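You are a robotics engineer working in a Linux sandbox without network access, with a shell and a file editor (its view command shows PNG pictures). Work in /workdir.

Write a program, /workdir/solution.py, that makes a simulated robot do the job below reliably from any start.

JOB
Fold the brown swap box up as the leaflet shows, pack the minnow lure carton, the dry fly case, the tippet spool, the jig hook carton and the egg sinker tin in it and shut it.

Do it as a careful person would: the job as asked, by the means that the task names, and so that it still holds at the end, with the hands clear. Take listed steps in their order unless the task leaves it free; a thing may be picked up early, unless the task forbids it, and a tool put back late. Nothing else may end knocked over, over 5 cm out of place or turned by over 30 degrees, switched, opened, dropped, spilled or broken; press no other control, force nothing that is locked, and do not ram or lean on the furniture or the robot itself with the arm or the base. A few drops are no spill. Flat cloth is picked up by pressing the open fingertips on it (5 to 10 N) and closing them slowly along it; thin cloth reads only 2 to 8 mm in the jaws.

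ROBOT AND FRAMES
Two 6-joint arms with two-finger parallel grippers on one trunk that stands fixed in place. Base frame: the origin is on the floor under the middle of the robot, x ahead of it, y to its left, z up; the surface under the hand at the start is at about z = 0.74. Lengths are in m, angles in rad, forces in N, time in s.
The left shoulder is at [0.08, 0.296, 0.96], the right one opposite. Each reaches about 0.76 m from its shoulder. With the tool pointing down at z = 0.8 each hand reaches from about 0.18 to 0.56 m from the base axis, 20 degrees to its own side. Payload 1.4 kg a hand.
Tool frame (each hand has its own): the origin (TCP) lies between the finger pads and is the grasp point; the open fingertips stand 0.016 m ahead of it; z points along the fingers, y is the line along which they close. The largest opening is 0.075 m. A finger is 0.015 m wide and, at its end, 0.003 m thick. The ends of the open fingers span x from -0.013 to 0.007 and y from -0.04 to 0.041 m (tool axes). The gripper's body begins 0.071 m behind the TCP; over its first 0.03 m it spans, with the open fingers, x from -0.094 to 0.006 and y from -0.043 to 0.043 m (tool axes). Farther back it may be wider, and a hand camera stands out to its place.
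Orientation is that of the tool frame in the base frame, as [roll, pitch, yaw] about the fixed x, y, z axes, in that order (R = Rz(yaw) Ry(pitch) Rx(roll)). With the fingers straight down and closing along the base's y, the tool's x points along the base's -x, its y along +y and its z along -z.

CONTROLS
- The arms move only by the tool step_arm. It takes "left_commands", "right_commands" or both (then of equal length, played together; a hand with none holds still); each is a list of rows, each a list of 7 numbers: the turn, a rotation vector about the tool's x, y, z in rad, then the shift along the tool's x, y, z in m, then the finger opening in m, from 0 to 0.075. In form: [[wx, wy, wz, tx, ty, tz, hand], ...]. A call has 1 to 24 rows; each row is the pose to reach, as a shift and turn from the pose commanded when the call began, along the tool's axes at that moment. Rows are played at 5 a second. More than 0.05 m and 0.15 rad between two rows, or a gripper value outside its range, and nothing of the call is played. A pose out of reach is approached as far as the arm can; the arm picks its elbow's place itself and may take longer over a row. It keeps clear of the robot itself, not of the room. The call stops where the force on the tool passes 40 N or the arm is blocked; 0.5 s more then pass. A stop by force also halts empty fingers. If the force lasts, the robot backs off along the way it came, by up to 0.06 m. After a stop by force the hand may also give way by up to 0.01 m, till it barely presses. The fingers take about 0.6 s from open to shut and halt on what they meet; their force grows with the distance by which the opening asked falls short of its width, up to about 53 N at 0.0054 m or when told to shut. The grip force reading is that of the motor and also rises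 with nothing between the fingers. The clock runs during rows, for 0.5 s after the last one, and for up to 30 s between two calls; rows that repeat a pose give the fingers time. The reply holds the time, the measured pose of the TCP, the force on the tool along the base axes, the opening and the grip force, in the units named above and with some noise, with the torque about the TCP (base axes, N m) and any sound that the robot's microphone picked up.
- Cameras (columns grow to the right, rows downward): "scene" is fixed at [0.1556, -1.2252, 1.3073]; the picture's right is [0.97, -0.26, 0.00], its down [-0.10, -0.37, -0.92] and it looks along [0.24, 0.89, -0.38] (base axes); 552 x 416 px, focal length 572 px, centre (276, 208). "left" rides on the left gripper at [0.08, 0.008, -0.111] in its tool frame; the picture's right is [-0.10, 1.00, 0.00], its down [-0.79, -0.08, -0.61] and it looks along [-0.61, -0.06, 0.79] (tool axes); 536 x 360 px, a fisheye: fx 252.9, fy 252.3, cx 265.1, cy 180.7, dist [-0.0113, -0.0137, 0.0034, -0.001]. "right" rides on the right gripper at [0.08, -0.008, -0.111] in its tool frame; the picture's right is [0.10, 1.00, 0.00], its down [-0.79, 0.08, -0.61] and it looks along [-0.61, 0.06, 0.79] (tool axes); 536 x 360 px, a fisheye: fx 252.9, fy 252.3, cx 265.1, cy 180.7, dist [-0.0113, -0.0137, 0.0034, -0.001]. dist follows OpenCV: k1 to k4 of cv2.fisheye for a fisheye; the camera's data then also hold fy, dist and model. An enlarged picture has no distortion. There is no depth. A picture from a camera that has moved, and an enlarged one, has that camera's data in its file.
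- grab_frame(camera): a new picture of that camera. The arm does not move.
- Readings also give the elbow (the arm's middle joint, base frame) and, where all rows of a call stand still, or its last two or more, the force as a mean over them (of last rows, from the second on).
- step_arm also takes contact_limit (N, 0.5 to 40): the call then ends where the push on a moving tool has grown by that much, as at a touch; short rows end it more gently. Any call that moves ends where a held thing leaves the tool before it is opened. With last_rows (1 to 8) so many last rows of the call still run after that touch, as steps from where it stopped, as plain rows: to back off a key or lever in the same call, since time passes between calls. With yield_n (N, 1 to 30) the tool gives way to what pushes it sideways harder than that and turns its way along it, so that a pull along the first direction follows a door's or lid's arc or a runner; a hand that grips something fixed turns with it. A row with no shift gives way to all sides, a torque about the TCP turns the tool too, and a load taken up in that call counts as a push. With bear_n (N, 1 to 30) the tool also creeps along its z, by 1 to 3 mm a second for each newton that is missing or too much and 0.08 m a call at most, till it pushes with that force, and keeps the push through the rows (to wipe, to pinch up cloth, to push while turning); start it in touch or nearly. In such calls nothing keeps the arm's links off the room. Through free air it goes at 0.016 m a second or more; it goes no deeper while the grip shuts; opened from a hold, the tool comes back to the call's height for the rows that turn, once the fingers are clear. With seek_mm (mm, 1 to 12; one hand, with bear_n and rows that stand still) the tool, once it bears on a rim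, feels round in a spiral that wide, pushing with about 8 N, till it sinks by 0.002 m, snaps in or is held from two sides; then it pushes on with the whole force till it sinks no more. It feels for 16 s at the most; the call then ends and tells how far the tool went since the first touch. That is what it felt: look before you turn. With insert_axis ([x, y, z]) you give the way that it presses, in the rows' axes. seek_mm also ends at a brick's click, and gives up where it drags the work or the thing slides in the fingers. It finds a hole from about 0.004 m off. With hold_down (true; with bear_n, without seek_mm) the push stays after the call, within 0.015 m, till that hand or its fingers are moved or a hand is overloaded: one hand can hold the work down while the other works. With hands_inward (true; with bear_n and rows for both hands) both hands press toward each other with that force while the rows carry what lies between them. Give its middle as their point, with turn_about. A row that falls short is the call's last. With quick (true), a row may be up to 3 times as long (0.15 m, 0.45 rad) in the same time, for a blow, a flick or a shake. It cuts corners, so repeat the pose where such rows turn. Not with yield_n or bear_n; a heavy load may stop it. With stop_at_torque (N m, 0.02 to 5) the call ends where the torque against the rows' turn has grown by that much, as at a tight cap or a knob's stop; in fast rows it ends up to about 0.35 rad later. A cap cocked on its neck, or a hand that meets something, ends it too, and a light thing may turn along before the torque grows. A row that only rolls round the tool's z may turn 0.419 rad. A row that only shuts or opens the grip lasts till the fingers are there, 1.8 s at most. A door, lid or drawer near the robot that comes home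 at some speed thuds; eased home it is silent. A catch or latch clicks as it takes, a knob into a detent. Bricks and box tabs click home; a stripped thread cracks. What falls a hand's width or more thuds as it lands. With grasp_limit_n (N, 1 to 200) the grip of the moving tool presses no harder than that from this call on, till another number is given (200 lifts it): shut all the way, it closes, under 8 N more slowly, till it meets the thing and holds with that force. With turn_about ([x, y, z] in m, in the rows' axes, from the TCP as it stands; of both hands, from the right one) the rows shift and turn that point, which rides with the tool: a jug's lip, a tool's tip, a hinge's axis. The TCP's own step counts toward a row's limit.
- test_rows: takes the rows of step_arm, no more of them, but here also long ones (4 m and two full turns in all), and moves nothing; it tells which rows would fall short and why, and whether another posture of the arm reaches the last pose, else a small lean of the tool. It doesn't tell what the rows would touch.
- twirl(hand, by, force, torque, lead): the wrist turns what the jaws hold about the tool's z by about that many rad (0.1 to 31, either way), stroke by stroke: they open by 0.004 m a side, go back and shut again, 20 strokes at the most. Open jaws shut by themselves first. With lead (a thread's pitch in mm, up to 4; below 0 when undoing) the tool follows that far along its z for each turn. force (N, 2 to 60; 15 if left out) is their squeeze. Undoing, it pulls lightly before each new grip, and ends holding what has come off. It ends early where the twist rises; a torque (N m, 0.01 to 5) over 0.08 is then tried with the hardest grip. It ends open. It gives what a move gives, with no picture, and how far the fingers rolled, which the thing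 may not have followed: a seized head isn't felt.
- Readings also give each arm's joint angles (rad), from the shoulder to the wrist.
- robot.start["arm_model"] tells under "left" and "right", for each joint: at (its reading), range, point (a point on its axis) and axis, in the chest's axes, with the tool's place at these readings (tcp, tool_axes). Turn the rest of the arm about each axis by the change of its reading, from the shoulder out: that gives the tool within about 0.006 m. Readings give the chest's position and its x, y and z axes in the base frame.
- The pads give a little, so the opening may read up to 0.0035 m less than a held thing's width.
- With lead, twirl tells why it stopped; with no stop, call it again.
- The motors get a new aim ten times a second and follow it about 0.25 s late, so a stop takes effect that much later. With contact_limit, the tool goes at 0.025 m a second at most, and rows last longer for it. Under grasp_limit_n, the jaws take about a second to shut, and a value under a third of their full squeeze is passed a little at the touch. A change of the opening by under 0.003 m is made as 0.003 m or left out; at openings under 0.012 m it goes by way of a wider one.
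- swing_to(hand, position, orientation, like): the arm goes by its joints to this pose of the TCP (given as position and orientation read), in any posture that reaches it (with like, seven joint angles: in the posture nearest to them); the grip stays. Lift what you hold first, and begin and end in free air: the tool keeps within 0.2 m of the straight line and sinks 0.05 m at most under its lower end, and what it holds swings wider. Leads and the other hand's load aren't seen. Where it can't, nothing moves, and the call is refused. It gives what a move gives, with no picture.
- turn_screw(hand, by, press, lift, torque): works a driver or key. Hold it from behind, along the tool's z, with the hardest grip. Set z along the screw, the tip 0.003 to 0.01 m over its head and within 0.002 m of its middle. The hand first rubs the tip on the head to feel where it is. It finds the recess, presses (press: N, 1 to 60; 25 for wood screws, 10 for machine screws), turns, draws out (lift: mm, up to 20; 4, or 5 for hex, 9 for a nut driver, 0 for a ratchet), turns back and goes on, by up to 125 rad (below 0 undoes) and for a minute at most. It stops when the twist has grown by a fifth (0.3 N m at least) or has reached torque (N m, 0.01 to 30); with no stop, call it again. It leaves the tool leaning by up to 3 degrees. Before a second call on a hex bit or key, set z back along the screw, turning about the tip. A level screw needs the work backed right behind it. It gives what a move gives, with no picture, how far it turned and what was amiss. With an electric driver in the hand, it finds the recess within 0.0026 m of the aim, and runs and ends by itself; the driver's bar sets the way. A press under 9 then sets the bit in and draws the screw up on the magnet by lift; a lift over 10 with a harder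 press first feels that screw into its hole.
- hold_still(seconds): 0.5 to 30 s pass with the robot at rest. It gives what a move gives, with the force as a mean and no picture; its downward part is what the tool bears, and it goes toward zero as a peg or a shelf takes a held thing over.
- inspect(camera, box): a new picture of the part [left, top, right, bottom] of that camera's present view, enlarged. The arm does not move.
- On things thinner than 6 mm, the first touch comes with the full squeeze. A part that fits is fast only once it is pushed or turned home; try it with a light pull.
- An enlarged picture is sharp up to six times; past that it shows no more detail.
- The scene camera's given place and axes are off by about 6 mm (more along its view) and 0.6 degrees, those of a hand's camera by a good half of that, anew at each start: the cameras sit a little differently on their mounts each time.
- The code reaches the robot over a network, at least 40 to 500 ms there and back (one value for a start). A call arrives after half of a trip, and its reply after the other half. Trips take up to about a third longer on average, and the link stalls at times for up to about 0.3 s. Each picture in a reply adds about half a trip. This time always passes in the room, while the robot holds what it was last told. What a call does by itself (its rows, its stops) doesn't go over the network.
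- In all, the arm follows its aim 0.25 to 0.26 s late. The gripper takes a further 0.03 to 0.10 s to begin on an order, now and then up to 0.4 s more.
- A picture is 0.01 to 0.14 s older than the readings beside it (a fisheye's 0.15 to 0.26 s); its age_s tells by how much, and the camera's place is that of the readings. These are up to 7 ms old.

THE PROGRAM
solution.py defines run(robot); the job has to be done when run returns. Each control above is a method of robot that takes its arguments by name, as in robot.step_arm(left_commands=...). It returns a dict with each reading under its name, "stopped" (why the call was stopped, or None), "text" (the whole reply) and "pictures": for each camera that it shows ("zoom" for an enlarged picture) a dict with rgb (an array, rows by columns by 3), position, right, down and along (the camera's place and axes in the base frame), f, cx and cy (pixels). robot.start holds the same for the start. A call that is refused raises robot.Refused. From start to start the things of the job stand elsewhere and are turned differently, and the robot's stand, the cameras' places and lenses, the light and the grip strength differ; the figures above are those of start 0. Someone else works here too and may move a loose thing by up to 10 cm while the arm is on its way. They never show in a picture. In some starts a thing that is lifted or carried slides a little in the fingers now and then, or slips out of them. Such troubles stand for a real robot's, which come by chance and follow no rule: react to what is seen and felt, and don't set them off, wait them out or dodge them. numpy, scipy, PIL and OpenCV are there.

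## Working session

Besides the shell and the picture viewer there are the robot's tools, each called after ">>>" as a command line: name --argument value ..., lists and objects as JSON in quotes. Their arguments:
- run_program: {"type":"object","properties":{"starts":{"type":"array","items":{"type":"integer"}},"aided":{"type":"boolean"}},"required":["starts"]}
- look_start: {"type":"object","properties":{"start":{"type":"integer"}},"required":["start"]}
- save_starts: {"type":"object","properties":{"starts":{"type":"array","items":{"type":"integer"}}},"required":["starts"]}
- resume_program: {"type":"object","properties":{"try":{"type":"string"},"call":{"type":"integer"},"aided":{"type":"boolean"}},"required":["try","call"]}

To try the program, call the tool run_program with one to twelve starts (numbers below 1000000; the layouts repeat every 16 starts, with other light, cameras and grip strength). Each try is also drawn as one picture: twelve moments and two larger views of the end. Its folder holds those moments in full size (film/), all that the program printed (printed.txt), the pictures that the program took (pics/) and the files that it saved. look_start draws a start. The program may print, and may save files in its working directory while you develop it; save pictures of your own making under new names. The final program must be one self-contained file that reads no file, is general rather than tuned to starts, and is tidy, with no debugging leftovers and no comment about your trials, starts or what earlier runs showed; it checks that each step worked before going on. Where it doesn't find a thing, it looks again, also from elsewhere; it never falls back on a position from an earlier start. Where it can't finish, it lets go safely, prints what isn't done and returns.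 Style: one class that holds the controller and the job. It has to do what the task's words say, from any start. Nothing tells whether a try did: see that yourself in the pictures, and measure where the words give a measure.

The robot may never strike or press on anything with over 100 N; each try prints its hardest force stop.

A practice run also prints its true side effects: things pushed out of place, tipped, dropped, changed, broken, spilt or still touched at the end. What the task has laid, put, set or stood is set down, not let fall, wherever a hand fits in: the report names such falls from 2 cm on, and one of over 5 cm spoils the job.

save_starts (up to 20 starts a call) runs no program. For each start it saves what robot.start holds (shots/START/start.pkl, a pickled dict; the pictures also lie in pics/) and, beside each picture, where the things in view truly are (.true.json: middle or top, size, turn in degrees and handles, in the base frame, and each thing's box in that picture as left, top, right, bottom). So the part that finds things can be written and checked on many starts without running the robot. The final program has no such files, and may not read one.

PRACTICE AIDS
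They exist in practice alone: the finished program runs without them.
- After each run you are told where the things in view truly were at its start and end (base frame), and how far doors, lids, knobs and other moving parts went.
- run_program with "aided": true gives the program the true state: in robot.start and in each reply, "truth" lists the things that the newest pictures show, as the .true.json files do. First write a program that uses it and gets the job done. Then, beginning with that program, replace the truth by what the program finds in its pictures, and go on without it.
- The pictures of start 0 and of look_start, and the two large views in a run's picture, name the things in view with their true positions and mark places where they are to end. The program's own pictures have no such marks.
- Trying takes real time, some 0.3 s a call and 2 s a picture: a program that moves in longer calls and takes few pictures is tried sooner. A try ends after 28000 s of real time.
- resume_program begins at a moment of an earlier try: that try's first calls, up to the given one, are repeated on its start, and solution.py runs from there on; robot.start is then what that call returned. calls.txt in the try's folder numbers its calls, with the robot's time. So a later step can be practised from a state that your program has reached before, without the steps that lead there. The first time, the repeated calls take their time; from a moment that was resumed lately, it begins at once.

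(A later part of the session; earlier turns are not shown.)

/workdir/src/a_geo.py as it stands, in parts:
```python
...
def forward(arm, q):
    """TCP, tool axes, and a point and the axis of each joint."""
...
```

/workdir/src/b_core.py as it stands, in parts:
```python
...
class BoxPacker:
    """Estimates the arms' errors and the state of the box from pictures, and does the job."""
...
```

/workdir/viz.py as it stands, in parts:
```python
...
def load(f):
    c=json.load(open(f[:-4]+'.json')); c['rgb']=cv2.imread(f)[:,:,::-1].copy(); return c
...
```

```bash
cd /workdir && cat src/c_fold.py src/d_lid.py
```

```text
    # ------------------------------------------------------------------ creases

    def clearance(self, hand, q, gap):
        """Room between an arm at these joint angles and the other one where it is."""
        other = self.arms[HANDS[hand == "left"]]
        (a, ra), (b, rb) = arm_balls(self.arms[hand], q, gap), arm_balls(other, other.q, other.gap)
        return (np.linalg.norm(a[:, None] - b, axis=2) - ra[:, None] - rb).min()

    def first_fit(self, hand, paths, room=0.008):
        """The first of several lists of poses that the hand can go through, clear of the other arm."""
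        for poses in paths:
            try:
                rows = BoxPacker.line(self, hand, poses, 0.03)
            except Failed:
                continue
            if min(self.clearance(hand, q, gap) for q, gap, _ in rows) > room:
                return poses
        raise Failed("the %s hand finds no way to %s" % (hand, np.round(poses[-1].p, 3)))

    def crease(self, name, along=0.0):
        """A point on a crease, its axis, and where its panel points when flat and when folded square."""
        panel = PANELS[name]
        R, t = panel_frames(self.x[FOLDS])[panel.parent]
        point, R = self.world(R @ (panel.pivot + along * np.abs(panel.axis)) + t, R)
        axis, up = R @ panel.axis, R[:, 2]
        crease = SimpleNamespace(point=point, axis=axis, out=np.cross(up, axis), up=up)
        crease.radial = lambda angle: cos(angle) * crease.out + sin(angle) * up
        crease.onward = lambda angle: cos(angle) * up - sin(angle) * crease.out
        return crease

    def hold(self, hand, spot, R, force=28):
        """Pin the box to the table with the shut fingertips."""
        self.move(hand, pose(self.world((*spot, 0.08)), R, 0), pose(self.world((*spot, 0.013))))
        self.move(hand, pose(self.world((*spot, 0.001)), force=-UP), pose(force=-UP), step=0.004)
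        self.move(hand, pose(force=-force * UP))

    def unhold(self, hand, rise=0.08):
        self.move(hand, pose())
        self.move(hand, pose(self.tool(hand)[0] + rise * UP))

    def pinch(self, hand, name, along, length, outer, start, end, inset=0.026, pitch=0, press=26, squeeze=14, dip=-3):
        """Raise a panel that lies on the table: one finger stands on the card inside the crease, the other
        grips the panel's edge against it, and the hand rolls about the first."""
        crease = self.crease(name, along)
        anchor = crease.point - inset * crease.out

        def straddle(span, roll, force, gap=None, rise=0.0):
            R = axes(-crease.onward(roll), outer * crease.radial(roll)) @ ry(pitch)
            return pose(anchor + rise * UP, R, span if gap is None else gap, -force * UP, at=(0, -outer * span / 2, 0))

        span, bite = inset + length * cos(start), length * sin(start)
        wide = min(OPEN, span + 0.006)
        self.move(hand, straddle(wide, 0, 0, rise=0.06))
        self.reach(hand, straddle(wide, 0, 0, rise=0.012 + bite), straddle(wide, dip, 0, rise=0.008), step=0.01)
        self.move(hand, *[straddle(wide, dip, 1)] * 2, step=0.003)
        self.move(hand, straddle(wide, dip, press), step=0.003)
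        self.move(hand, *[straddle(span, dip, press, span - 0.025)] * 6, step=0.003, grasp_limit_n=squeeze)
        rows = []
        for angle in np.linspace(start, end, 9)[1:]:
            x, z = inset + length * cos(angle), length * sin(angle) - CARD
            span = math.sqrt(x * x + z * z - bite * bite)
            roll = math.degrees(math.atan2(z, x) - math.atan2(bite, span))
            rows.append(straddle(span, roll, press, span - 0.025))
        self.move(hand, *rows, step=0.003)
        self.probe(hand, "pinch")
        self.move(hand, straddle(wide, 0.3 * roll, press / 2), straddle(wide, 0, 0, rise=0.002), step=0.004)
        self.move(hand, straddle(wide, 0, 0, rise=0.06), grasp_limit_n=200)

    def touch(self, crease, length, R, angle, force, bite=0.011):
        """The pose in which the shut fingers bear on a panel's outer face at an angle, pushing it on."""
        radial, onward = crease.radial(angle), crease.onward(angle)
        finger = R[:, 2] - crease.axis * (R[:, 2] @ crease.axis)
        share, finger = np.linalg.norm(finger), unit(finger)
        face = np.cross(crease.axis, -finger)
        shape = np.array([[x, y, z] for x, y, z in ((.006, .003, 0), (-.006, .003, 0), (.006, .005, -bite), (-.006 - .8 * bite, .005, -bite))
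                          for y in (y, -y)]) @ R.T
        if finger @ onward > 0:
            tip = crease.point + (length - bite) * radial - (CARD / 2 + (shape[:4] @ onward).max()) * onward
            return pose(tip, R, 0, force * onward)
        tip = crease.point + length * radial - CARD / 2 * onward + bite * share * finger - (shape[4:] @ face).max() * face
        tip[2] = max(tip[2], self.x[2] + 0.004)
        push = unit(onward + 2 * face)
        return pose(tip, R, 0, force * push / max(0.45, push @ onward))

    def side_grips(self, hand, crease):
        """Tool axes that lay the back of a finger against a side, leaning away from the other hand, best first."""
        way = -90 if hand == "left" else 90
        along = self.box_frame()[1] @ lean(way, 30, way)
        for swing, sway in ((0, 15), (0, 5), (15, 5), (15, -5), (30, -5), (30, -15)):
            yield rot(crease.axis * -math.radians(sway)) @ rz(-swing * way / 90) @ along

    def overfold(self, hand, name, along, force=14):
        """Push a side that stands off the table far past square, and keep it there till the crease has set."""
        crease, start = self.crease(name, along), self.angle(name)

        def path(R):
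            def against(angle, force=0.0):
                return self.touch(crease, 0.043, R, angle, force, np.interp(angle, (90, 130), (0.011, 0.008)))

            outside = against(start).p + 0.008 * crease.out
            return [pose(outside + 0.05 * UP, R, 0), pose(outside + 0.01 * UP), pose(outside)] + \
                [against(angle, 1.5 + angle / 50) for angle in np.linspace(start, 135, 16)] + \
                [against(146, force), against(130, 2), against(100), against(70), pose(against(70).p + 0.05 * UP)]

        poses = self.first_fit(hand, map(path, self.side_grips(hand, crease)))
        self.move(hand, *poses[:2])
        self.move(hand, *poses[2:20], step=0.003)
        self.robot.hold_still(seconds=20)
        self.probe(hand, "overfold")
        self.move(hand, *poses[20:], step=0.008)

    def square_side(self, hand, name, along):
        """Nudge a side that has sagged outward upright again."""
        crease, start = self.crease(name, along), min(self.angle(name), 85) - 15

        def path(R):
            poses = [self.touch(crease, 0.043, R, angle, force) for angle, force in ((start, 0), (85, 1), (96, 2), (start, 0))]
            return [pose(poses[0].p + 0.05 * UP, R, 0), *poses, pose(poses[0].p + 0.05 * UP)]

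        poses = self.first_fit(hand, map(path, self.side_grips(hand, crease)))
        self.move(hand, poses[0])
        self.move(hand, *poses[1:], step=0.007)

    def fold_ear(self, hand, name, end=142):
        """Swing an ear in with the shut fingers, and past square so that it stays."""
        crease = self.crease(name, -0.005 * np.sign(PANELS[name].pivot[0]))
        inward, start = unit(crease.up * (1, 1, 0)), min(self.angle(name), 60) - 18

        def path(heading, tilt, sway):
            def against(angle, force=0.0, off=0.0, rise=0.0):
                radial, onward = crease.radial(angle), crease.onward(angle)
                R = rot(np.cross(inward, UP) * math.radians(sway) * cos(angle)) @ lean(heading, tilt, heading)
                shape = fingertip(0.023 / -R[2, 2]) @ R.T
                weights = np.exp((shape @ onward - (shape @ onward).max()) / 0.003)
                tip = crease.point + (np.interp(angle, (50, 115), (0.044, 0.031)) - weights @ shape @ radial / weights.sum()) * radial + rise * UP
                return pose(tip - (CARD / 2 + off + (shape @ onward).max()) * onward, R, 0, force * onward)

            return [against(start, 0, 0.008, rise) for rise in (0.06, 0.02, 0)] + \
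                [against(angle, 1.2) for angle in np.linspace(start, end, 12)] + \
                [against(angle) for angle in np.linspace(end, 70, 4)[1:]] + [against(70, rise=0.07)]

        way = -1 if hand == "left" else 1
        poses = self.first_fit(hand, (path(way * heading, tilt, sway) for heading, tilt, sway in (
            (85, 30, 12), (80, 30, 6), (75, 35, 0), (65, 35, 0), (60, 40, 0), (50, 42, 0))))
        self.move(hand, *poses[:2])
        self.move(hand, *poses[2:15], step=0.006)
        self.robot.hold_still(seconds=15)
        self.probe(hand, "ear")
        self.move(hand, *poses[15:], step=0.01)

    def on_panel(self, name, point, **angles):
        """Where a point of the flat blank comes to lie, and its panel's normal, if some creases had other angles."""
        folds = [math.radians(angles.get(key, self.angle(key))) for key in NAMES]
        R, t = panel_frames(folds)[name]
        point, R = self.world(R @ point + t, R)
        return point, R[:, 2]

    def grip_side(self, hand, name, along):
        """Take an upright side by its faces."""
        crease = self.crease(name, along)
        spot = crease.point + 0.012 * UP
        poses = self.first_fit(hand, ([pose(spot + 0.07 * UP, self.box_frame()[1] @ lean(90, tilt, 90), 0.03), pose(spot + 0.02 * UP)]
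                                      for tilt in (30, 20, 10)))
        self.move(hand, *poses)
        self.reach(hand, pose(spot), step=0.01)
        self.move(hand, pose(gap=0), pose(), pose())
        return spot, poses[0].R

    def raise_front(self, hand, holder, x=0.0, pitch=0):
        """Lift the blank by a side, get a finger under the front wall and raise it."""
        crease = self.crease("front", x)
        R = self.box_frame()[1] @ rx(-40) @ ry(-pitch) @ DOWN

        def under(angle, radius, force=0.0):
            tip = crease.point + radius * crease.radial(angle) - 0.002 * crease.onward(angle)
            return pose(tip, R, 0, force * crease.onward(angle))

        spot, grip = self.grip_side(holder, "sideN", -0.025)
        outside = under(14, 0.12).p
        self.move(hand, pose(outside + 0.06 * UP, R, 0), pose(outside))
        self.move(holder, pose(spot + 0.04 * UP, rot(crease.axis * 0.12) @ grip), step=0.01)
        self.move(hand, under(18, 0.07), step=0.01)
        self.move(holder, pose(spot, grip), pose(force=-20 * UP), step=0.008)
        self.move(hand, *[under(angle, np.interp(angle, (18, 60), (0.075, 0.05)), 0.5 + angle / 40) for angle in range(25, 96, 10)], step=0.005)
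        self.move(hand, under(86, 0.05, 0.5), under(86, 0.074, 0.5), step=0.006)

    def roll_front(self, hand, x=0.0, pitch=0):
        """Turn the upper part of the front wall over the ears, and squeeze the two walls till the tabs click."""
        _, turn = self.box_frame()

        def contact(bend):
            return self.on_panel("inner", vec(x, np.interp(bend, (50, 100), (0.157, 0.162)), 0), front=90,
                                 top=min(bend * 0.8, 95), inner=max(bend * 0.2, bend - 95))

        def over(bend):
            tip, normal = contact(bend)
            tilt = np.interp(bend, (0, 70, 90, 135, 170), (40, 35, 25, 10, 0))
            inside = self.local(contact(np.interp(bend, (0, 100, 140, 190), (0, 100, 128, 160)))[0])[1]
            gap = np.interp(bend, (15, 60), (0, 1)) * (np.interp(bend, (60, 80), (0.094, 0.083)) - inside) / cos(tilt)
            force = np.interp(bend, (0, 30), (2, 6)) * normal if bend < 65 else \
                -np.interp(bend, (100, 150), (6, 11)) * UP - np.interp(bend, (60, 80, 120, 150), (0, 4, 4, 1)) * turn[:, 1]
            return pose(tip + (inside - self.local(tip)[1]) * turn[:, 1], turn @ rx(-tilt) @ ry(-pitch) @ DOWN, gap, force, finger=-1)

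        self.follow(hand, map(over, range(0, 61, 10)))
        self.follow(hand, map(over, range(70, 191, 10)), limit=22, guided=turn[:, 1])
        self.move(hand, pose(gap=0), pose(gap=0), pose(gap=0), grasp_limit_n=30)
        self.probe(hand, "squeeze30")
        self.move(hand, pose(gap=0), pose(gap=0), pose(gap=0), grasp_limit_n=200)
        self.probe(hand, "squeeze")
        self.move(hand, pose(gap=0.03), pose(), grasp_limit_n=200)
        self.probe(hand, "opened")
        self.move(hand, pose(self.aimed(hand)[0] + 0.05 * UP, self.aimed(hand)[1] @ ry(-15)))

    def probe(self, hand, tag):
        pass

    # ------------------------------------------------------------------ the lid

    def grip_front(self, hand):
        """Take the double front wall between the fingers."""
        spot, turn = self.world((0, 0.078, 0.018), np.eye(3))
        poses = self.first_fit(hand, ([pose(spot + 0.075 * UP, turn @ lean(0, tilt), 0.035), pose(spot + 0.035 * UP)]
                                      for tilt in (15, 25, 35, 42)))
        self.move(hand, *poses)
        self.reach(hand, pose(spot), step=0.01)
        self.move(hand, pose(gap=0), pose(), pose())
        return spot, poses[0].R

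    def raise_lid(self, hand, holder):
        """Lift the tray, get a finger under the lid's end and swing the back wall up with it."""
        spot, grip = self.grip_front(holder)
        crease = self.crease("back")
        R = self.box_frame()[1] @ lean(90, 40)

        def under(angle, radius=0.195, force=0.0):
            off = max(0.002, 0.035 * sin(60 - angle))
            radius += max(0, 0.035 * (1 - cos(60 - angle))) * (angle < 60)
            return pose(crease.point + radius * crease.radial(angle) - off * crease.onward(angle), R, 0, force * crease.onward(angle))

        outside = under(10, 0.25).p
        outside[2] = self.x[2] + 0.012
        self.move(hand, pose(outside + 0.08 * UP, R, 0), pose(outside))
        self.move(holder, pose(spot + 0.035 * UP, rot(crease.axis * 0.04) @ grip), step=0.01)
        self.probe(hand, "lifted")
        self.move(hand, under(11), step=0.01)
        self.move(holder, pose(spot, grip), pose(force=-15 * UP), step=0.008)
        self.probe(hand, "under")
        self.move(hand, *[under(angle, np.interp(angle, (60, 100), (0.195, 0.17)), 1.2) for angle in range(20, 111, 10)], step=0.012)
        self.robot.hold_still(seconds=15)
        self.probe(hand, "up")
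        self.move(hand, *[under(angle, 0.19) for angle in (100, 80, 60)], under(55, 0.26), step=0.02)

    def twist_wing(self, hand, name, end=115):
        """Take a wing by its faces, from the lid's free end, and turn it in about its crease."""
        crease, start = self.crease(name, -0.043), self.angle(name)
        down = unit(self.crease(name, 0.01).point - self.crease(name).point)

        def path(slant, flip, lead):
            def at(angle, gap, back=0.0):
                radial = crease.radial(angle)
                z = cos(slant) * down - sin(slant) * radial
                R = axes(z, np.cross(z, flip * radial))
                return pose(crease.point + 0.015 * radial - back * z, R, gap)

            wide = 0.04 + 0.0006 * lead
            return [at(start + lead, wide, 0.1), at(start + lead, wide), *[at(start + lead, 0)] * 3,
                    *[at(angle, 0) for angle in np.linspace(start + lead, end, 10)[1:]],
                    *[at(angle, 0) for angle in np.linspace(end, 0.6 * end, 4)[1:]], at(0.6 * end, 0.02), at(0.6 * end, 0.02, 0.09)]

        ways = [(0, -1, 0), (15, -1, 0), (0, -1, 20), (40, 1, 0), (15, -1, 20), (0, -1, 35), (40, 1, 20), (15, -1, 35), (30, -1, 35), (0, -1, 50)]
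        poses = self.first_fit(hand, (path(*way) for way in ways))
        self.move(hand, poses[0])
        self.probe(hand, "above")
        self.reach(hand, poses[1], step=0.015)
        self.move(hand, *poses[2:5])
        self.probe(hand, "gripped")
        self.move(hand, *poses[5:14], step=0.008)
        self.robot.hold_still(seconds=12)
        self.probe(hand, "twisted")
        self.move(hand, *poses[14:], step=0.015)
```

```bash
cd /workdir && cat dev/harness.py dev/common.py mk.py dry.py last.sh ms.sh; cat exp/e25.py; cat t9.py t10.py
```

```text
import pickle, base64, zlib, time, traceback
np.set_printoptions(suppress=True, linewidth=200)
RECS = []
LOG = open('log.txt', 'w')
def log(*a):
    print(*a, file=LOG, flush=True)
class Counter:
    def __init__(s, r, n):
        s.r = r; s.n = n; s.start = r.start; s.Refused = r.Refused; s.truth = {}; s.t = 0; s.pics = 0; s.last = r.start
        s.eat(r.start)
    def eat(s, r):
        for t in r.get('truth') or []:
            s.truth[t['name'].replace('brown swap box ', '')] = dict(t, n=s.n)
    def __getattr__(s, k):
        f = getattr(s.r, k)
        def g(**a):
            s.n += 1
            r = f(**a); s.eat(r); s.t = r.get('time_s', s.t)
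            if 'left_position' in r: s.last = r
            txt = r['text']
            if r.get('stopped'): log('#', s.n, 'STOP', r['stopped'][:90])
            odd = [l for l in txt.split('\n') if not l.startswith(('time_s', 'left_', 'right_', 'chest', 'left joints', 'right joints', 'truth', 'stops so far', 'stopped in')) and l.strip()]
            odd = [l for l in odd if 'joints allow' not in l and len(l) > (0 if k not in ('inspect', 'grab_frame') else 90)]
            if odd: log('#', s.n, 'TEXT', [l[:260] for l in odd])
            return r
        return g
class Dev(BoxPacker):
    def __init__(s, robot):
        s.raw = robot
        if CHECK:
            d = pickle.loads(zlib.decompress(base64.b85decode(CHECK)))
            s.robot = Counter(robot, d.pop('n')); s.robot.truth = d.pop('truth'); s.__dict__.update(d)
            for a in s.arms.values(): a.__dict__.setdefault('wrench', np.zeros(6))
        else:
            BoxPacker.__init__(s, Counter(robot, 0))
    def note(s, reply):
        pass
    def line(s, hand, poses, step):
        rows = BoxPacker.line(s, hand, poses, step)
        c = min(s.clearance(hand, q, g) for q, g, _ in rows)
        if c < .015: log('   clearance', hand, round(c * 1e3), 'at call', s.robot.n + 1)
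        return rows
    def rec(s, h):
        a = s.arms[h]; RECS.append((h, a.q_sent.copy(), a.q.copy(), a.force.copy(), vec(*s.robot.last[h + '_wrist_torque'])))
        pickle.dump(RECS, open('recs.pkl', 'wb'))
    def mark(s, name):
        s.send({'right': [(s.arms['right'].q_sent, s.arms['right'].grip)]})
        d = {k: v for k, v in s.__dict__.items() if k not in ('robot', 'raw')}
        d['n'] = s.robot.n; d['truth'] = s.robot.truth
        pickle.dump(d, open('ck_%s.pkl' % name, 'wb')); log('MARK', name, s.robot.n, s.robot.t)
    def show(s, h, tag='', finger=0):
        p = s.finger(h, finger); a = s.arms[h]
        log('#', s.robot.n, tag, h, 't', s.robot.t, 'tip', (s.local(p) * 1e3).round(1), 'miss', (s.miss(h) * 1e3).round(1), np.degrees(unrot(s.tool(h)[1] @ s.aimed(h)[1].T)).round(1), 'F', a.force, 'gap', a.gap, 'grip', s.robot.last[h + '_grip_force'])
    def angles(s, tag=''):
        T = s.robot.truth; n = max(t['n'] for t in T.values()) if T else 0
        b = T.get('brown swap box')
        log('   ', tag, ' '.join('%s %.0f' % (TN.get(k, k), t['now']) for k, t in sorted(T.items()) if 'now' in t and t['n'] == n and abs(t['now']) > .6), b and (b['centre'], b['yaw'], b['tilt']))
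    def snap(s, tag='', at=(0, 0, .02), half=.2):
        if not hasattr(s, 'scenepic'):
            s.scenepic = {k: v for k, v in s.robot.grab_frame(camera='scene')['pictures']['scene'].items() if k != 'rgb'}
        pic = s.scenepic
        Q = (s.world(at) - pic['position']) @ np.c_[pic['right'], pic['down'], pic['along']]
        u, v = project(pic, Q); w = half * pic['f'] / Q[2]
        r = s.robot.inspect(camera='scene', box=[int(max(0, u - w)), int(max(0, v - w * .75)), int(min(552, u + w)), int(min(416, v + w * .75))])
        cv2.imwrite('s_%04d_%s.jpg' % (s.robot.n, tag), r['pictures']['zoom']['rgb'][:, :, ::-1])
        s.angles(tag)
    def fit_box(s, view, least=.5):
        tag = '%04d_%s' % (s.robot.n, view.camera)
        d = {k: v for k, v in view.__dict__.items() if k != 'rgb'}
        pickle.dump(dict(view=d, x=s.x, P=s.P, truth=s.robot.truth, n=s.robot.n, arms=s.arms), open('v_%s.pkl' % tag, 'wb'))
        hand = view.camera if view.camera in HANDS else 'right'
        before = s.local(s.tool(hand)[0]); r = BoxPacker.fit_box(s, view, least)
        cv2.imwrite('s_%s.jpg' % tag, overlay(s, view))
        T = {TN[k]: t['now'] for k, t in s.robot.truth.items() if k in TN and t['n'] == s.robot.n}
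        log('  fit', tag, round(r, 2), len(getattr(view, 'good', [])), 'shift', ((s.local(s.tool(hand)[0]) - before) * 1e3).round(1),
            ' '.join('%s %.0f/%s' % (k, s.angle(k), '%.0f' % T[k] if k in T else '?') for k in NAMES[1:] if abs(s.angle(k) - T.get(k, s.angle(k))) > 2 or abs(s.angle(k) - math.degrees(view.x0[6 + NAMES.index(k)])) > 1.5))
        return r
    def view(s, camera, pic):
        v = BoxPacker.view(s, camera, pic); v.x0 = s.x.copy(); return v
def overlay(b, view, k=1.5):
    im = cv2.resize(view.pic['rgb'][:, :, ::-1], None, fx=k, fy=k, interpolation=cv2.INTER_CUBIC)
    e = b.edge_profiles(view, 2.5)
    for uv, sc, sp in zip(e.uv, e.score, e.spread):
        j = sc.argmax(); ok = sc[j] > 5 and abs(e.d[j]) < sp + .25
        cv2.circle(im, tuple(np.round(((uv + .5) * k - .5) * 4).astype(int)), 5, (0, 255, 0) if ok else (0, 0, 255), -1, cv2.LINE_AA, 2)
    return im
def run(robot):
    b = Dev(robot)
    try:
        main(b)
    except Exception:
        log(traceback.format_exc()); print(traceback.format_exc()[-600:])
PARK = {'left': vec(.3, .38, .96), 'right': vec(.3, -.45, .96)}
def calibrate(b):
    s = b.raw.start
    V = {c: b.view(c, s['pictures'][c]) for c in ('scene', 'right')}
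    b.find_blank(V.values()); log([b.fit_box(V['right']), b.fit_box(V['scene'])])
    b.move('right', pose(PARK['right'], DOWN, OPEN))
    for h in HANDS:
        foot = b.arms[h].points[0]
        for x, y, z, t, sd, r in [(-.06, -.02, .12, 0, 0, 0), (-.02, -.06, .05, 20, 25, 60), (0, 0, .08, 10, -25, 95), (.04, 0, .12, 35, 0, 0), (0, -.02, .05, 20, -30, -50), (-.04, .02, .1, 0, 20, -90), (-.05, 0, .03, 10, 0, 0)]:
            tip = b.world((x, y + (.03 if h == 'left' else -.03), z)); d = tip - foot
            az = math.degrees(math.atan2(d[1], d[0])); extra = max(0, (np.hypot(d[0], d[1]) - .42) / .0045)
            R = rz(az) @ ry(-t - extra) @ rx(sd) @ rz(r) @ DOWN
            try:
                b.move(h, pose(tip, R, OPEN))
            except Failed as e:
                log(e); continue
            v = b.shoot(h); before = b.local(b.tool(h)[0])
            r = b.fit(v, b.finger_edges, [14, 8, 4, 2, 2] if b.P[ARM[h].mount, ARM[h].mount][4, 4] > .001 ** 2 else [2, 2])
            sh = b.fit_box(v)
            log(h, round(sh, 2), len(r), r.std().round(2), 'shift', ((b.local(b.tool(h)[0]) - before) * 1e3).round(1), 'miss', (b.miss(h) * 1e3).round(1))
        b.move(h, pose(b.tool(h)[0] + .06 * UP), pose(PARK[h], DOWN, 0))
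    log('box', b.x[:6].round(4))
TRUE_OFF = vec(-.0045, -.0019)
TN = {'front wall': 'front', 'wall top': 'top', 'inner wall': 'inner', 'back wall': 'back', 'lid': 'lid', 'lid flap': 'flap'}
for _a, _k in (('right', 'N'), ('left', 'F')):
    TN.update({_a + ' side': 'side' + _k, _a + ' front ear': 'fear' + _k, _a + ' back ear': 'bear' + _k, _a + ' lid wing': 'wing' + _k})
def cheat(b, tag='cheat', at=(0, 0, .02), half=.2):
    b.snap(tag, at, half); T = b.robot.truth; n = max(t['n'] for t in T.values()); A, B = [], []
    piv = {'right side': (-.1015, -.0005), 'left side': (.1015, -.0005), 'front wall': (0, .0815), 'back wall': (0, -.0815)}
    for k, p in piv.items():
        if k in T and T[k]['n'] == n: A.append(p); B.append(T[k]['pivot'][:2])
    box = T['brown swap box']; yaws = [math.radians((box['yaw'] + 360) % 360 - 180)]
    for k, s in (('right side', 90), ('left side', -90), ('front wall', 0), ('back wall', 180)):
        if k in T and T[k]['n'] == n: yaws.append((math.atan2(T[k]['axis'][1], T[k]['axis'][0]) - math.radians(s) + math.pi) % (2 * math.pi) - math.pi)
    yaw = np.mean(yaws[1:] or yaws); R = rot((0, 0, yaw))[:2, :2]
    c = np.mean([box['centre'][:2]] + [q - R @ p for p, q in zip(np.array(A), np.array(B))], 0)
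    for k, t in T.items():
        if k in TN and t['n'] == n: b.expect(TN[k], t['now'], 1)
    b.x[:2] = c + TRUE_OFF; b.x[5] = yaw - .008
def now(b, name):
    return b.robot.truth[name]['now']
def _probe(s, hand, tag, at=None, half=.13):
    s.show(hand, tag)
    if tag in ('down', 'pressed', 'squeezed'): return
    if tag == 'pinch': return
    s.snap(tag, s.local(s.tool(hand)[0]) if at is None else at, half)
Dev.probe = _probe
def _hs(s, h, tag):
    v = s.shoot(h); cv2.imwrite('s_%04d_%s.jpg' % (s.robot.n, tag), overlay(s, v))
Dev.hand_snap = _hs
def look(b, h, **exp):
    for k, v in exp.items(): b.expect(k, *v)
    b.loosen(.002, 1); b.fit_box(b.shoot(h))
def _trace(s, h, force):
    a = s.arms[h]; s.tn = getattr(s, 'tn', 0) + 1
    log('  >', s.robot.n, (s.local(s.finger(h, -1)) * 1e3).round(), 'miss', (s.miss(h) * 1e3).round(), 'ff', force.round(1), 'F', a.force, 'gap', a.gap, s.robot.last[h + '_grip_force'])
    if s.tn % getattr(s, 'every', 3) == 0: s.snap('t', s.local(s.tool(h)[0]), .12)
Dev.trace = _trace
import sys,base64,zlib,glob,pickle
# mk.py exp.py [ckfile]
src=''.join(open(f).read() for f in sorted(glob.glob('src/*.py')))
ck=''
if len(sys.argv)>2:
    raw=open(sys.argv[2],'rb').read(); ck=base64.b85encode(zlib.compress(raw)).decode(); print('resume at call',pickle.loads(raw)['n'])
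open('solution.py','w').write(src+'\nCHECK = %r\n'%ck+open('dev/harness.py').read()+open('dev/common.py').read()+open(sys.argv[1]).read())
"""dry run of solution.py on ideal kinematics: dry.py [start]"""
import sys,os,pickle,numpy as np,runpy
from scipy.spatial.transform import Rotation
os.makedirs('/tmp/dry',exist_ok=True); os.system('rm -f /tmp/dry/*'); os.chdir('/tmp/dry')
M=runpy.run_path('/workdir/solution.py')
start=pickle.load(open('/workdir/shots/%s/start.pkl'%(sys.argv[1] if len(sys.argv)>1 else 15),'rb'))
class Fake:
    Refused=RuntimeError
    def __init__(s): s.start=start; s.t=0
    def bind(s,b):
        s.b=b; s.cmd={h:a.sent for h,a in b.arms.items()}; s.q={h:a.q.copy() for h,a in b.arms.items()}; s.g={h:a.gap for h,a in b.arms.items()}
    def reply(s):
        r=dict(text='',stopped=None,time_s=round(s.t,1))
        for h in s.cmd:
            r[h+'_position']=s.cmd[h][0]; r[h+'_orientation']=Rotation.from_matrix(s.cmd[h][1]).as_euler('xyz'); r[h+'_joint angles']=np.insert(s.q[h],2,0)
            r[h+'_finger_gap']=s.g[h]; r[h+'_ft_force']=[0,0,0]; r[h+'_wrist_torque']=[0,0,0]; r[h+'_grip_force']=0
        return r
    def step_arm(s,**k):
        for h in s.cmd:
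            rows=k.get(h+'_commands')
            if not rows: continue
            p0,R0=s.cmd[h]; last=np.zeros(6); s.t+=.2*len(rows)+.7
            for r in rows:
                r=np.array(r); assert np.linalg.norm(r[3:6]-last[3:])<=.05 and np.linalg.norm(M['unrot'](M['rot'](r[:3])@M['rot'](last[:3]).T))<=.15,('row too long',r,last); last=r[:6]
                s.cmd[h]=(p0+R0@r[3:6],R0@M['rot'](r[:3])); s.q[h],_=M['inverse'](s.b.arms[h],*s.cmd[h],s.q[h]); s.g[h]=r[6]
        return s.reply()
    def hold_still(s,**k): return s.reply()
    def grab_frame(s,camera): return dict(text='',pictures={camera:start['pictures'][camera]})
    def inspect(s,camera,box): return dict(text='',pictures={'zoom':start['pictures'][camera]})
f=Fake(); b=M['Dev'](f); f.bind(b); M['main'].__globals__['cheat']=lambda b,*a,**k:None; b.robot.truth; b.dry=True
b.fit_box=lambda v:0.; b.settle=lambda *a,**k:None; b.mark=lambda n:None
M['main'](b); print('dry ok',b.robot.n,'calls',round(f.t),'s')
os.system('grep clearance log.txt')
d=$(ls -d runs/*/ | tail -1); echo $d; cat $d/log.txt
d=$(ls -d runs/*/ | tail -1); python3 mont.py v/a.png ${2:-4} ${3:-0.55} $(ls $d/s_*.jpg | grep -E "${1:-.}" | head -12)
def fine(b, tag):
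    b.snap(tag, (0, .075, .02), .13); T = b.robot.truth; a = b.arms['left']
    log('   FINE', tag, [T[k]['now'] for k in ('front wall', 'wall top', 'inner wall', 'left front ear')], 'gap', a.gap, b.robot.last['left_grip_force'], (b.local(b.tool('left')[0]) * 1e3).round(), np.degrees(unrot(b.tool('left')[1] @ DOWN.T)).round(1))
def main(b):
    h = 'left'; turn = b.box_frame()[1]
    b.expect('front', 90, 1); b.expect('top', 70, 2); b.expect('inner', 108, 2)
    R = turn @ lean(0, 8, 0)
    b.move(h, pose(b.world((0, .077, .06)), R, .035), pose(b.world((0, .077, .01))), step=.012)
    for tilt in (0, 5, 10):
        Rt = turn @ rx(tilt) @ lean(0, 8, 0)
        b.move(h, pose(b.world((0, .078, .01)), Rt, 0), *[pose(force=-8 * UP)] * 5, grasp_limit_n=200); fine(b, 'sq%d' % tilt)
        b.robot.hold_still(seconds=4); fine(b, 'held%d' % tilt)
        for lim in (35, 25):
            b.move(h, *[pose(force=-20 * UP)] * 4, grasp_limit_n=lim); fine(b, 'lim%d' % lim)
        b.move(h, pose(R=R), pose(gap=.02), pose(b.world((0, .078, .01))), grasp_limit_n=200); fine(b, 'open%d' % tilt)
    b.move(h, pose(b.world((0, .078, .07)), lean(0, 15, 0))); fine(b, 'end'); b.mark('pressed')
import runpy,pickle,os,sys
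os.makedirs('/tmp/dry',exist_ok=True); os.chdir('/tmp/dry')
M=runpy.run_path('/workdir/solution.py'); globals().update({k:v for k,v in M.items() if not k.startswith('__')})
class R: start=pickle.load(open('/workdir/shots/15/start.pkl','rb'))
b=BoxPacker(R); b.x[:]=0; b.x[2]=TABLE
def ok(h,poses):
    a=b.arms[h]; best=None
    for seed in ([0,1,1,0,0,0],):
        q=a.q.copy(); worst=0
        for p in poses:
            q,m=inverse(a,p.p-TIP*p.R[:,2],p.R,q); worst=max(worst,m)
    return worst<.002
for name in ('wingN','wingF'):
  for bx,by in ((.39,-.09),(.42,-.09),(.39,-.2),(.42,-.2)):
    for phi in (60,75):
        b.x[:2]=bx,by; b.expect('back',55,1); b.expect('lid',phi-55,1)
        crease=b.crease(name,-.043); down=unit(b.crease(name,.01).point-b.crease(name).point); res=[]
        for slant,flip in ((0,-1),(15,-1),(30,-1),(40,1),(50,1)):
            def at(angle,back=0):
                radial=crease.radial(angle); z=cos(slant)*down-sin(slant)*radial
                return pose(crease.point+.015*radial-back*z,axes(z,np.cross(z,flip*radial)))
            good=[a for a in range(0,151,10) if ok('right',[at(70),at((a+70)/2),at(a),at(a,.08 if a<60 else 0)])]
            res.append('%d/%d:%s'%(slant,flip,(good[0],good[-1]) if good else None))
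        print(name,bx,by,phi,*res)
exec(open('src/a_geo.py').read()+open('src/b_core.py').read())
import pickle,sys,glob
from types import SimpleNamespace as NS
np.set_printoptions(suppress=True,precision=1,linewidth=200)
b=BoxPacker(NS(start=pickle.load(open('shots/15/start.pkl','rb'))))
keep=FLAT[0][:,0]>-.1; FLAT=(FLAT[0][keep],FLAT[1][keep])
for f in sorted(glob.glob(sorted(glob.glob('runs/*'))[-1]+'/v_*.pkl')):
    d=pickle.load(open(f,'rb')); b.x=d['x'].copy(); b.P=d['P'].copy(); a=b.arms['right']; a.q=d['q']; a.gap=d['gap']
    v=b.view('right',d['pic']); v.terms=d['terms']
    def tips():
        p,R,_,_=forward(a,v.q+v.terms@b.x[ARM['right'].joints]); p=p+b.x[ARM['right'].foot]+TIP*R[:,2]
        return [(b.local(p+s*a.gap/2*R[:,1])*1e3) for s in (1,-1)]
    t0=tips()
    i=np.arange(STATES)[ARM['right'].joints][:6]; b.P[i,i]+=.02**2
    r=b.fit(v,b.flat_edges,[24,14,8,4,2.5,2.5]); print(f[-12:],len(r),(abs(r)<.8).mean().round(2),*t0,'->',*tips(),np.degrees(b.x[i]-d['x'][i]))
```

```bash
cd /workdir && ls runs/042_start15 exp start0/pics; cat exp/e19.py exp/e21.py; sh last.sh | tail -40
```

```text
exp:
e10.py
e11.py
e11b.py
e12.py
e13.py
e14.py
e15.py
e16.py
e17.py
e18.py
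e19.py
e20.py
e21.py
e22.py
e23.py
e24.py
e25.py
e4.py
e5.py
e6.py
e7.py
e8.py
e9.py

runs/042_start15:
calls.txt
ck_pressed.pkl
film
film.png
log.txt
pics
printed.txt
s_0475_sq0.jpg
s_0477_held0.jpg
s_0479_lim35.jpg
s_0481_lim25.jpg
s_0483_open0.jpg
s_0485_sq5.jpg
s_0487_held5.jpg
s_0489_lim35.jpg
s_0491_lim25.jpg
s_0493_open5.jpg
s_0495_sq10.jpg
s_0497_held10.jpg
s_0499_lim35.jpg
s_0501_lim25.jpg
s_0503_open10.jpg
s_0505_end.jpg
solution.py

start0/pics:
000_left.json
000_left.png
000_right.json
000_right.png
000_scene.json
000_scene.png
def main(b):
    h = 'right'
    b.expect('bearF', -18, 3); b.expect('sideN', 87, 2); b.expect('sideF', 88, 2)
    b.fold_ear(h, 'bearN'); look(b, h, bearN=(80, 15), sideN=(b.angle('sideN') - 5, 3))
    b.move(h, pose(b.world((.03, -.15, .1))))
    b.fold_ear(h, 'bearF'); look(b, h, bearF=(80, 15), sideF=(b.angle('sideF') - 5, 3))
    b.move(h, pose(b.world((-.03, -.15, .1))))
    b.unhold('left'); b.move('left', pose(b.world((0, .16, .12))))
    b.hold(h, (0, -.045), lean(75, 35, 75), 20); h = 'left'
    b.move(h, pose(b.world((.1, .14, .1)), lean(-50, 30, -50))); look(b, h)
    b.fold_ear(h, 'fearF'); look(b, h, fearF=(80, 15), sideF=(b.angle('sideF'), 3))
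    b.square_side(h, 'sideF', .05)
    b.move(h, pose(b.world((-.08, .16, .1))))
    b.fold_ear(h, 'fearN'); look(b, h, fearN=(80, 15), sideN=(b.angle('sideN'), 3), sideF=(87, 3))
    b.move(h, pose(b.world((0, .22, .12)), lean(-80, 35, -20))); b.unhold('right'); b.snap('ears'); b.mark('fears')
    look(b, 'right'); look(b, 'left')
    b.roll_front(h, 'right'); b.snap('end'); b.mark('front')
def main(b):
    h = 'left'
    look(b, 'right'); look(b, 'left')
    b.raise_front(h, 'right'); b.mark('raised')
    b.roll_front(h); b.snap('end'); b.mark('front')
   FINE sq0 [89.7, 77.1, 103.4, 89.6] gap 0.0086 50.9 [-4. 77.  2.] [-0.3 -7.4 -4.2]
    held0 front 90 inner 103 fearF 90 sideF 89 bearN 85 fearN 90 sideN 89 top 77 ([0.426, -0.102, 0.742], 176.0, 0)
   FINE held0 [89.7, 77.1, 103.4, 89.6] gap 0.0086 50.7 [-4. 77.  2.] [-0.3 -7.4 -4.2]
    lim35 front 90 inner 103 fearF 90 sideF 89 bearN 85 fearN 90 sideN 89 top 77 ([0.426, -0.102, 0.742], 176.0, 0)
   FINE lim35 [89.7, 77.3, 103.2, 89.6] gap 0.0086 31.1 [-4. 77.  1.] [-0.3 -7.2 -4.2]
    lim25 front 90 inner 103 fearF 90 sideF 89 bearN 85 fearN 90 sideN 89 top 78 ([0.426, -0.102, 0.742], 176.0, 0)
   FINE lim25 [89.7, 77.5, 103.0, 89.6] gap 0.0086 25.8 [-4. 78.  1.] [-0.2 -7.3 -4.2]
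    open0 front 90 inner 101 fearF 90 sideF 89 bearN 85 fearN 90 sideN 89 top 78 ([0.426, -0.102, 0.742], 176.0, 0)
   FINE open0 [89.5, 77.9, 101.0, 89.5] gap 0.0205 0.2 [-4. 80.  3.] [ 0.1 -7.1 -4.1]
   clearance left 13 at call 484
# 484 TEXT ['heard: click, click']
    sq5 back 1 front 91 inner 101 fearF 90 sideF 90 bearN 85 fearN 90 sideN 89 top 80 ([0.428, -0.102, 0.743], 176.0, 1)
   FINE sq5 [90.6, 80.1, 100.6, 89.9] gap 0.0086 51.4 [-4. 78.  4.] [ 4.  -6.6 -4.2]
    held5 back 1 front 91 inner 101 fearF 90 sideF 90 bearN 85 fearN 90 sideN 89 top 80 ([0.428, -0.102, 0.743], 176.0, 1)
   FINE held5 [90.6, 80.1, 100.6, 89.9] gap 0.0086 50.9 [-4. 78.  4.] [ 4.  -6.6 -4.2]
   clearance left 13 at call 488
    lim35 front 91 inner 100 fearF 90 sideF 90 bearN 85 fearN 90 sideN 89 top 80 ([0.428, -0.104, 0.742], 176.0, 0)
   FINE lim35 [90.6, 80.2, 100.4, 89.9] gap 0.0094 32.0 [-5. 75.  0.] [ 3.8 -6.4 -4.1]
   clearance left 14 at call 490
    lim25 front 91 inner 100 fearF 90 sideF 90 bearN 85 fearN 90 sideN 89 top 80 ([0.428, -0.104, 0.742], 176.0, 0)
   FINE lim25 [90.6, 80.3, 100.3, 89.9] gap 0.0094 26.0 [-5. 75. -1.] [ 3.8 -6.3 -4.1]
    open5 front 89 inner 100 fearF 90 sideF 90 bearN 85 fearN 90 sideN 89 top 79 ([0.428, -0.104, 0.742], 176.0, 0)
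   FINE open5 [89.4, 79.0, 99.9, 89.5] gap 0.0205 0.1 [-1. 78.  3.] [-0.2 -7.7 -4.2]
   clearance left 3 at call 494
    sq10 back 3 front 91 inner 99 fearF 90 sideF 90 bearN 85 fearN 90 sideN 90 top 81 ([0.43, -0.103, 0.746], 175.0, 3)
   FINE sq10 [90.6, 81.2, 99.4, 89.9] gap 0.0094 50.8 [ 1. 77. 10.] [ 7.5 -6.9 -5.2]
    held10 back 3 front 91 inner 99 fearF 90 sideF 90 bearN 85 fearN 90 sideN 90 top 81 ([0.43, -0.103, 0.746], 175.0, 3)
   FINE held10 [90.6, 81.2, 99.4, 89.9] gap 0.0094 50.7 [ 1. 77. 10.] [ 7.5 -6.9 -5.2]
   clearance left 4 at call 498
    lim35 front 91 inner 99 fearF 90 sideF 90 bearN 85 fearN 90 sideN 89 top 82 ([0.429, -0.111, 0.741], 175.0, 0)
   FINE lim35 [90.6, 81.5, 99.1, 90.0] gap 0.0104 32.3 [-1. 68. -0.] [ 5.9 -6.5 -4.6]
   clearance left 6 at call 500
    lim25 front 91 inner 99 fearF 90 sideF 90 bearN 85 fearN 90 sideN 89 top 82 ([0.429, -0.111, 0.741], 175.0, 0)
   FINE lim25 [90.6, 81.5, 99.1, 90.0] gap 0.0104 25.9 [-1. 68. -0.] [ 5.9 -6.5 -4.6]
   clearance left 11 at call 502
    open10 front 89 inner 99 fearF 90 sideF 90 bearN 85 fearN 90 sideN 89 top 80 ([0.428, -0.11, 0.742], 176.0, 0)
   FINE open10 [89.4, 80.3, 98.6, 89.5] gap 0.0198 0.4 [-3. 75.  3.] [-0.4 -7.5 -4.3]
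    end back 1 front 89 inner 99 fearF 90 sideF 90 bearN 85 fearN 90 sideN 90 top 80 ([0.428, -0.105, 0.743], 176.0, 1)
   FINE end [89.4, 80.3, 98.6, 89.5] gap 0.0194 0.1 [-2. 81. 64.] [  1.2 -14.6  -0.2]
MARK pressed 506 949.1
```

View /workdir/start0/pics/000_scene.png

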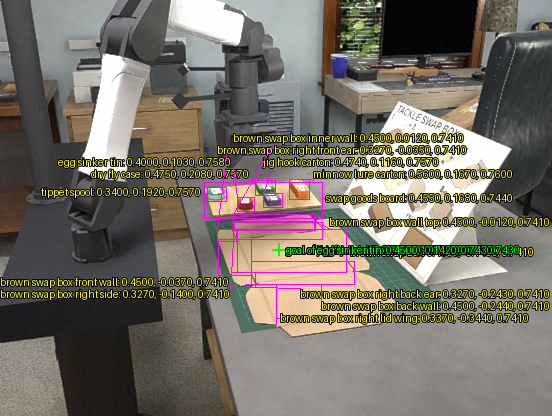

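```bash
cd /workdir && python3 - <<'E'
import runpy,pickle,os,numpy as np
np.set_printoptions(suppress=True,precision=4,linewidth=200)
exec(open('src/a_geo.py').read()+open('src/b_core.py').read())
for s in (15,3):
  b=BoxPacker(SimpleNamespace(start=pickle.load(open('shots/%d/start.pkl'%s,'rb'))))
  for h,a in b.arms.items():
    print(h,a.low,a.high)
    p,R,P,A=forward(a,np.zeros(6)); print(p);print(R);print(np.c_[P,A])
E
```

```text
left [-2.5431 -1.4959  0.0749 -1.4959  0.0749 -2.0195] [2.9794 2.0195 3.0143 1.4959 3.0667 2.0195]
[0.0639 0.1335 1.5433]
[[ 1.      0.      0.0001]
 [ 0.0001 -0.     -1.    ]
 [-0.      1.     -0.    ]]
[[ 0.06    0.2998  0.9194  0.      0.     -1.    ]
 [ 0.08    0.2998  0.9603 -0.      1.      0.    ]
 [ 0.08    0.2998  1.2243 -0.      1.     -0.    ]
 [ 0.0199  0.2997  1.4694 -0.      1.      0.    ]
 [-0.0195  0.2998  1.5434 -1.     -0.0001 -0.0001]
 [ 0.0199  0.2645  1.5434 -0.0001  1.      0.    ]]
right [-2.5431 -1.4959  0.0749 -1.4959  0.0749 -2.0195] [2.9794 2.0195 3.0143 1.4959 3.0667 2.0195]
[ 0.064  -0.1339  1.5433]
[[ 1.     -0.0001  0.0001]
 [-0.0001 -0.      1.    ]
 [-0.0001 -1.     -0.    ]]
[[ 0.06   -0.3002  0.9194  0.      0.      1.    ]
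 [ 0.0799 -0.3002  0.9603  0.      1.      0.    ]
 [ 0.0801 -0.3001  1.2243  0.      1.     -0.    ]
 [ 0.02   -0.3002  1.4693  0.      1.      0.    ]
 [-0.0195 -0.3002  1.5434  1.     -0.     -0.0001]
 [ 0.0201 -0.265   1.5433  0.      1.     -0.    ]]
left [-2.5431 -1.4959  0.0749 -1.4959  0.0749 -2.0195] [2.9794 2.0195 3.0143 1.4959 3.0667 2.0195]
[0.0639 0.1338 1.5429]
[[ 1.     -0.0001  0.0001]
 [ 0.0001 -0.     -1.    ]
 [ 0.0001  1.     -0.    ]]
[[ 0.0599  0.3001  0.919   0.      0.     -1.    ]
 [ 0.08    0.3     0.9599 -0.      1.      0.    ]
 [ 0.0799  0.3001  1.2239 -0.      1.     -0.    ]
 [ 0.0198  0.3     1.4689 -0.      1.     -0.    ]
 [-0.0196  0.3001  1.5429 -1.     -0.0001 -0.0001]
 [ 0.0199  0.2648  1.5429 -0.0001  1.      0.    ]]
right [-2.5431 -1.4959  0.0749 -1.4959  0.0749 -2.0195] [2.9794 2.0195 3.0143 1.4959 3.0667 2.0195]
[ 0.064  -0.1336  1.543 ]
[[ 1.      0.0001  0.0001]
 [-0.0001 -0.      1.    ]
 [ 0.0001 -1.     -0.    ]]
[[ 0.0599 -0.2999  0.919   0.      0.      1.    ]
 [ 0.0799 -0.2999  0.9599 -0.      1.      0.    ]
 [ 0.0799 -0.2998  1.2239 -0.      1.      0.    ]
 [ 0.0199 -0.2999  1.4689 -0.      1.      0.    ]
 [-0.0196 -0.2999  1.543   1.     -0.      0.0002]
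 [ 0.0199 -0.2646  1.543   0.0001  1.     -0.    ]]
```

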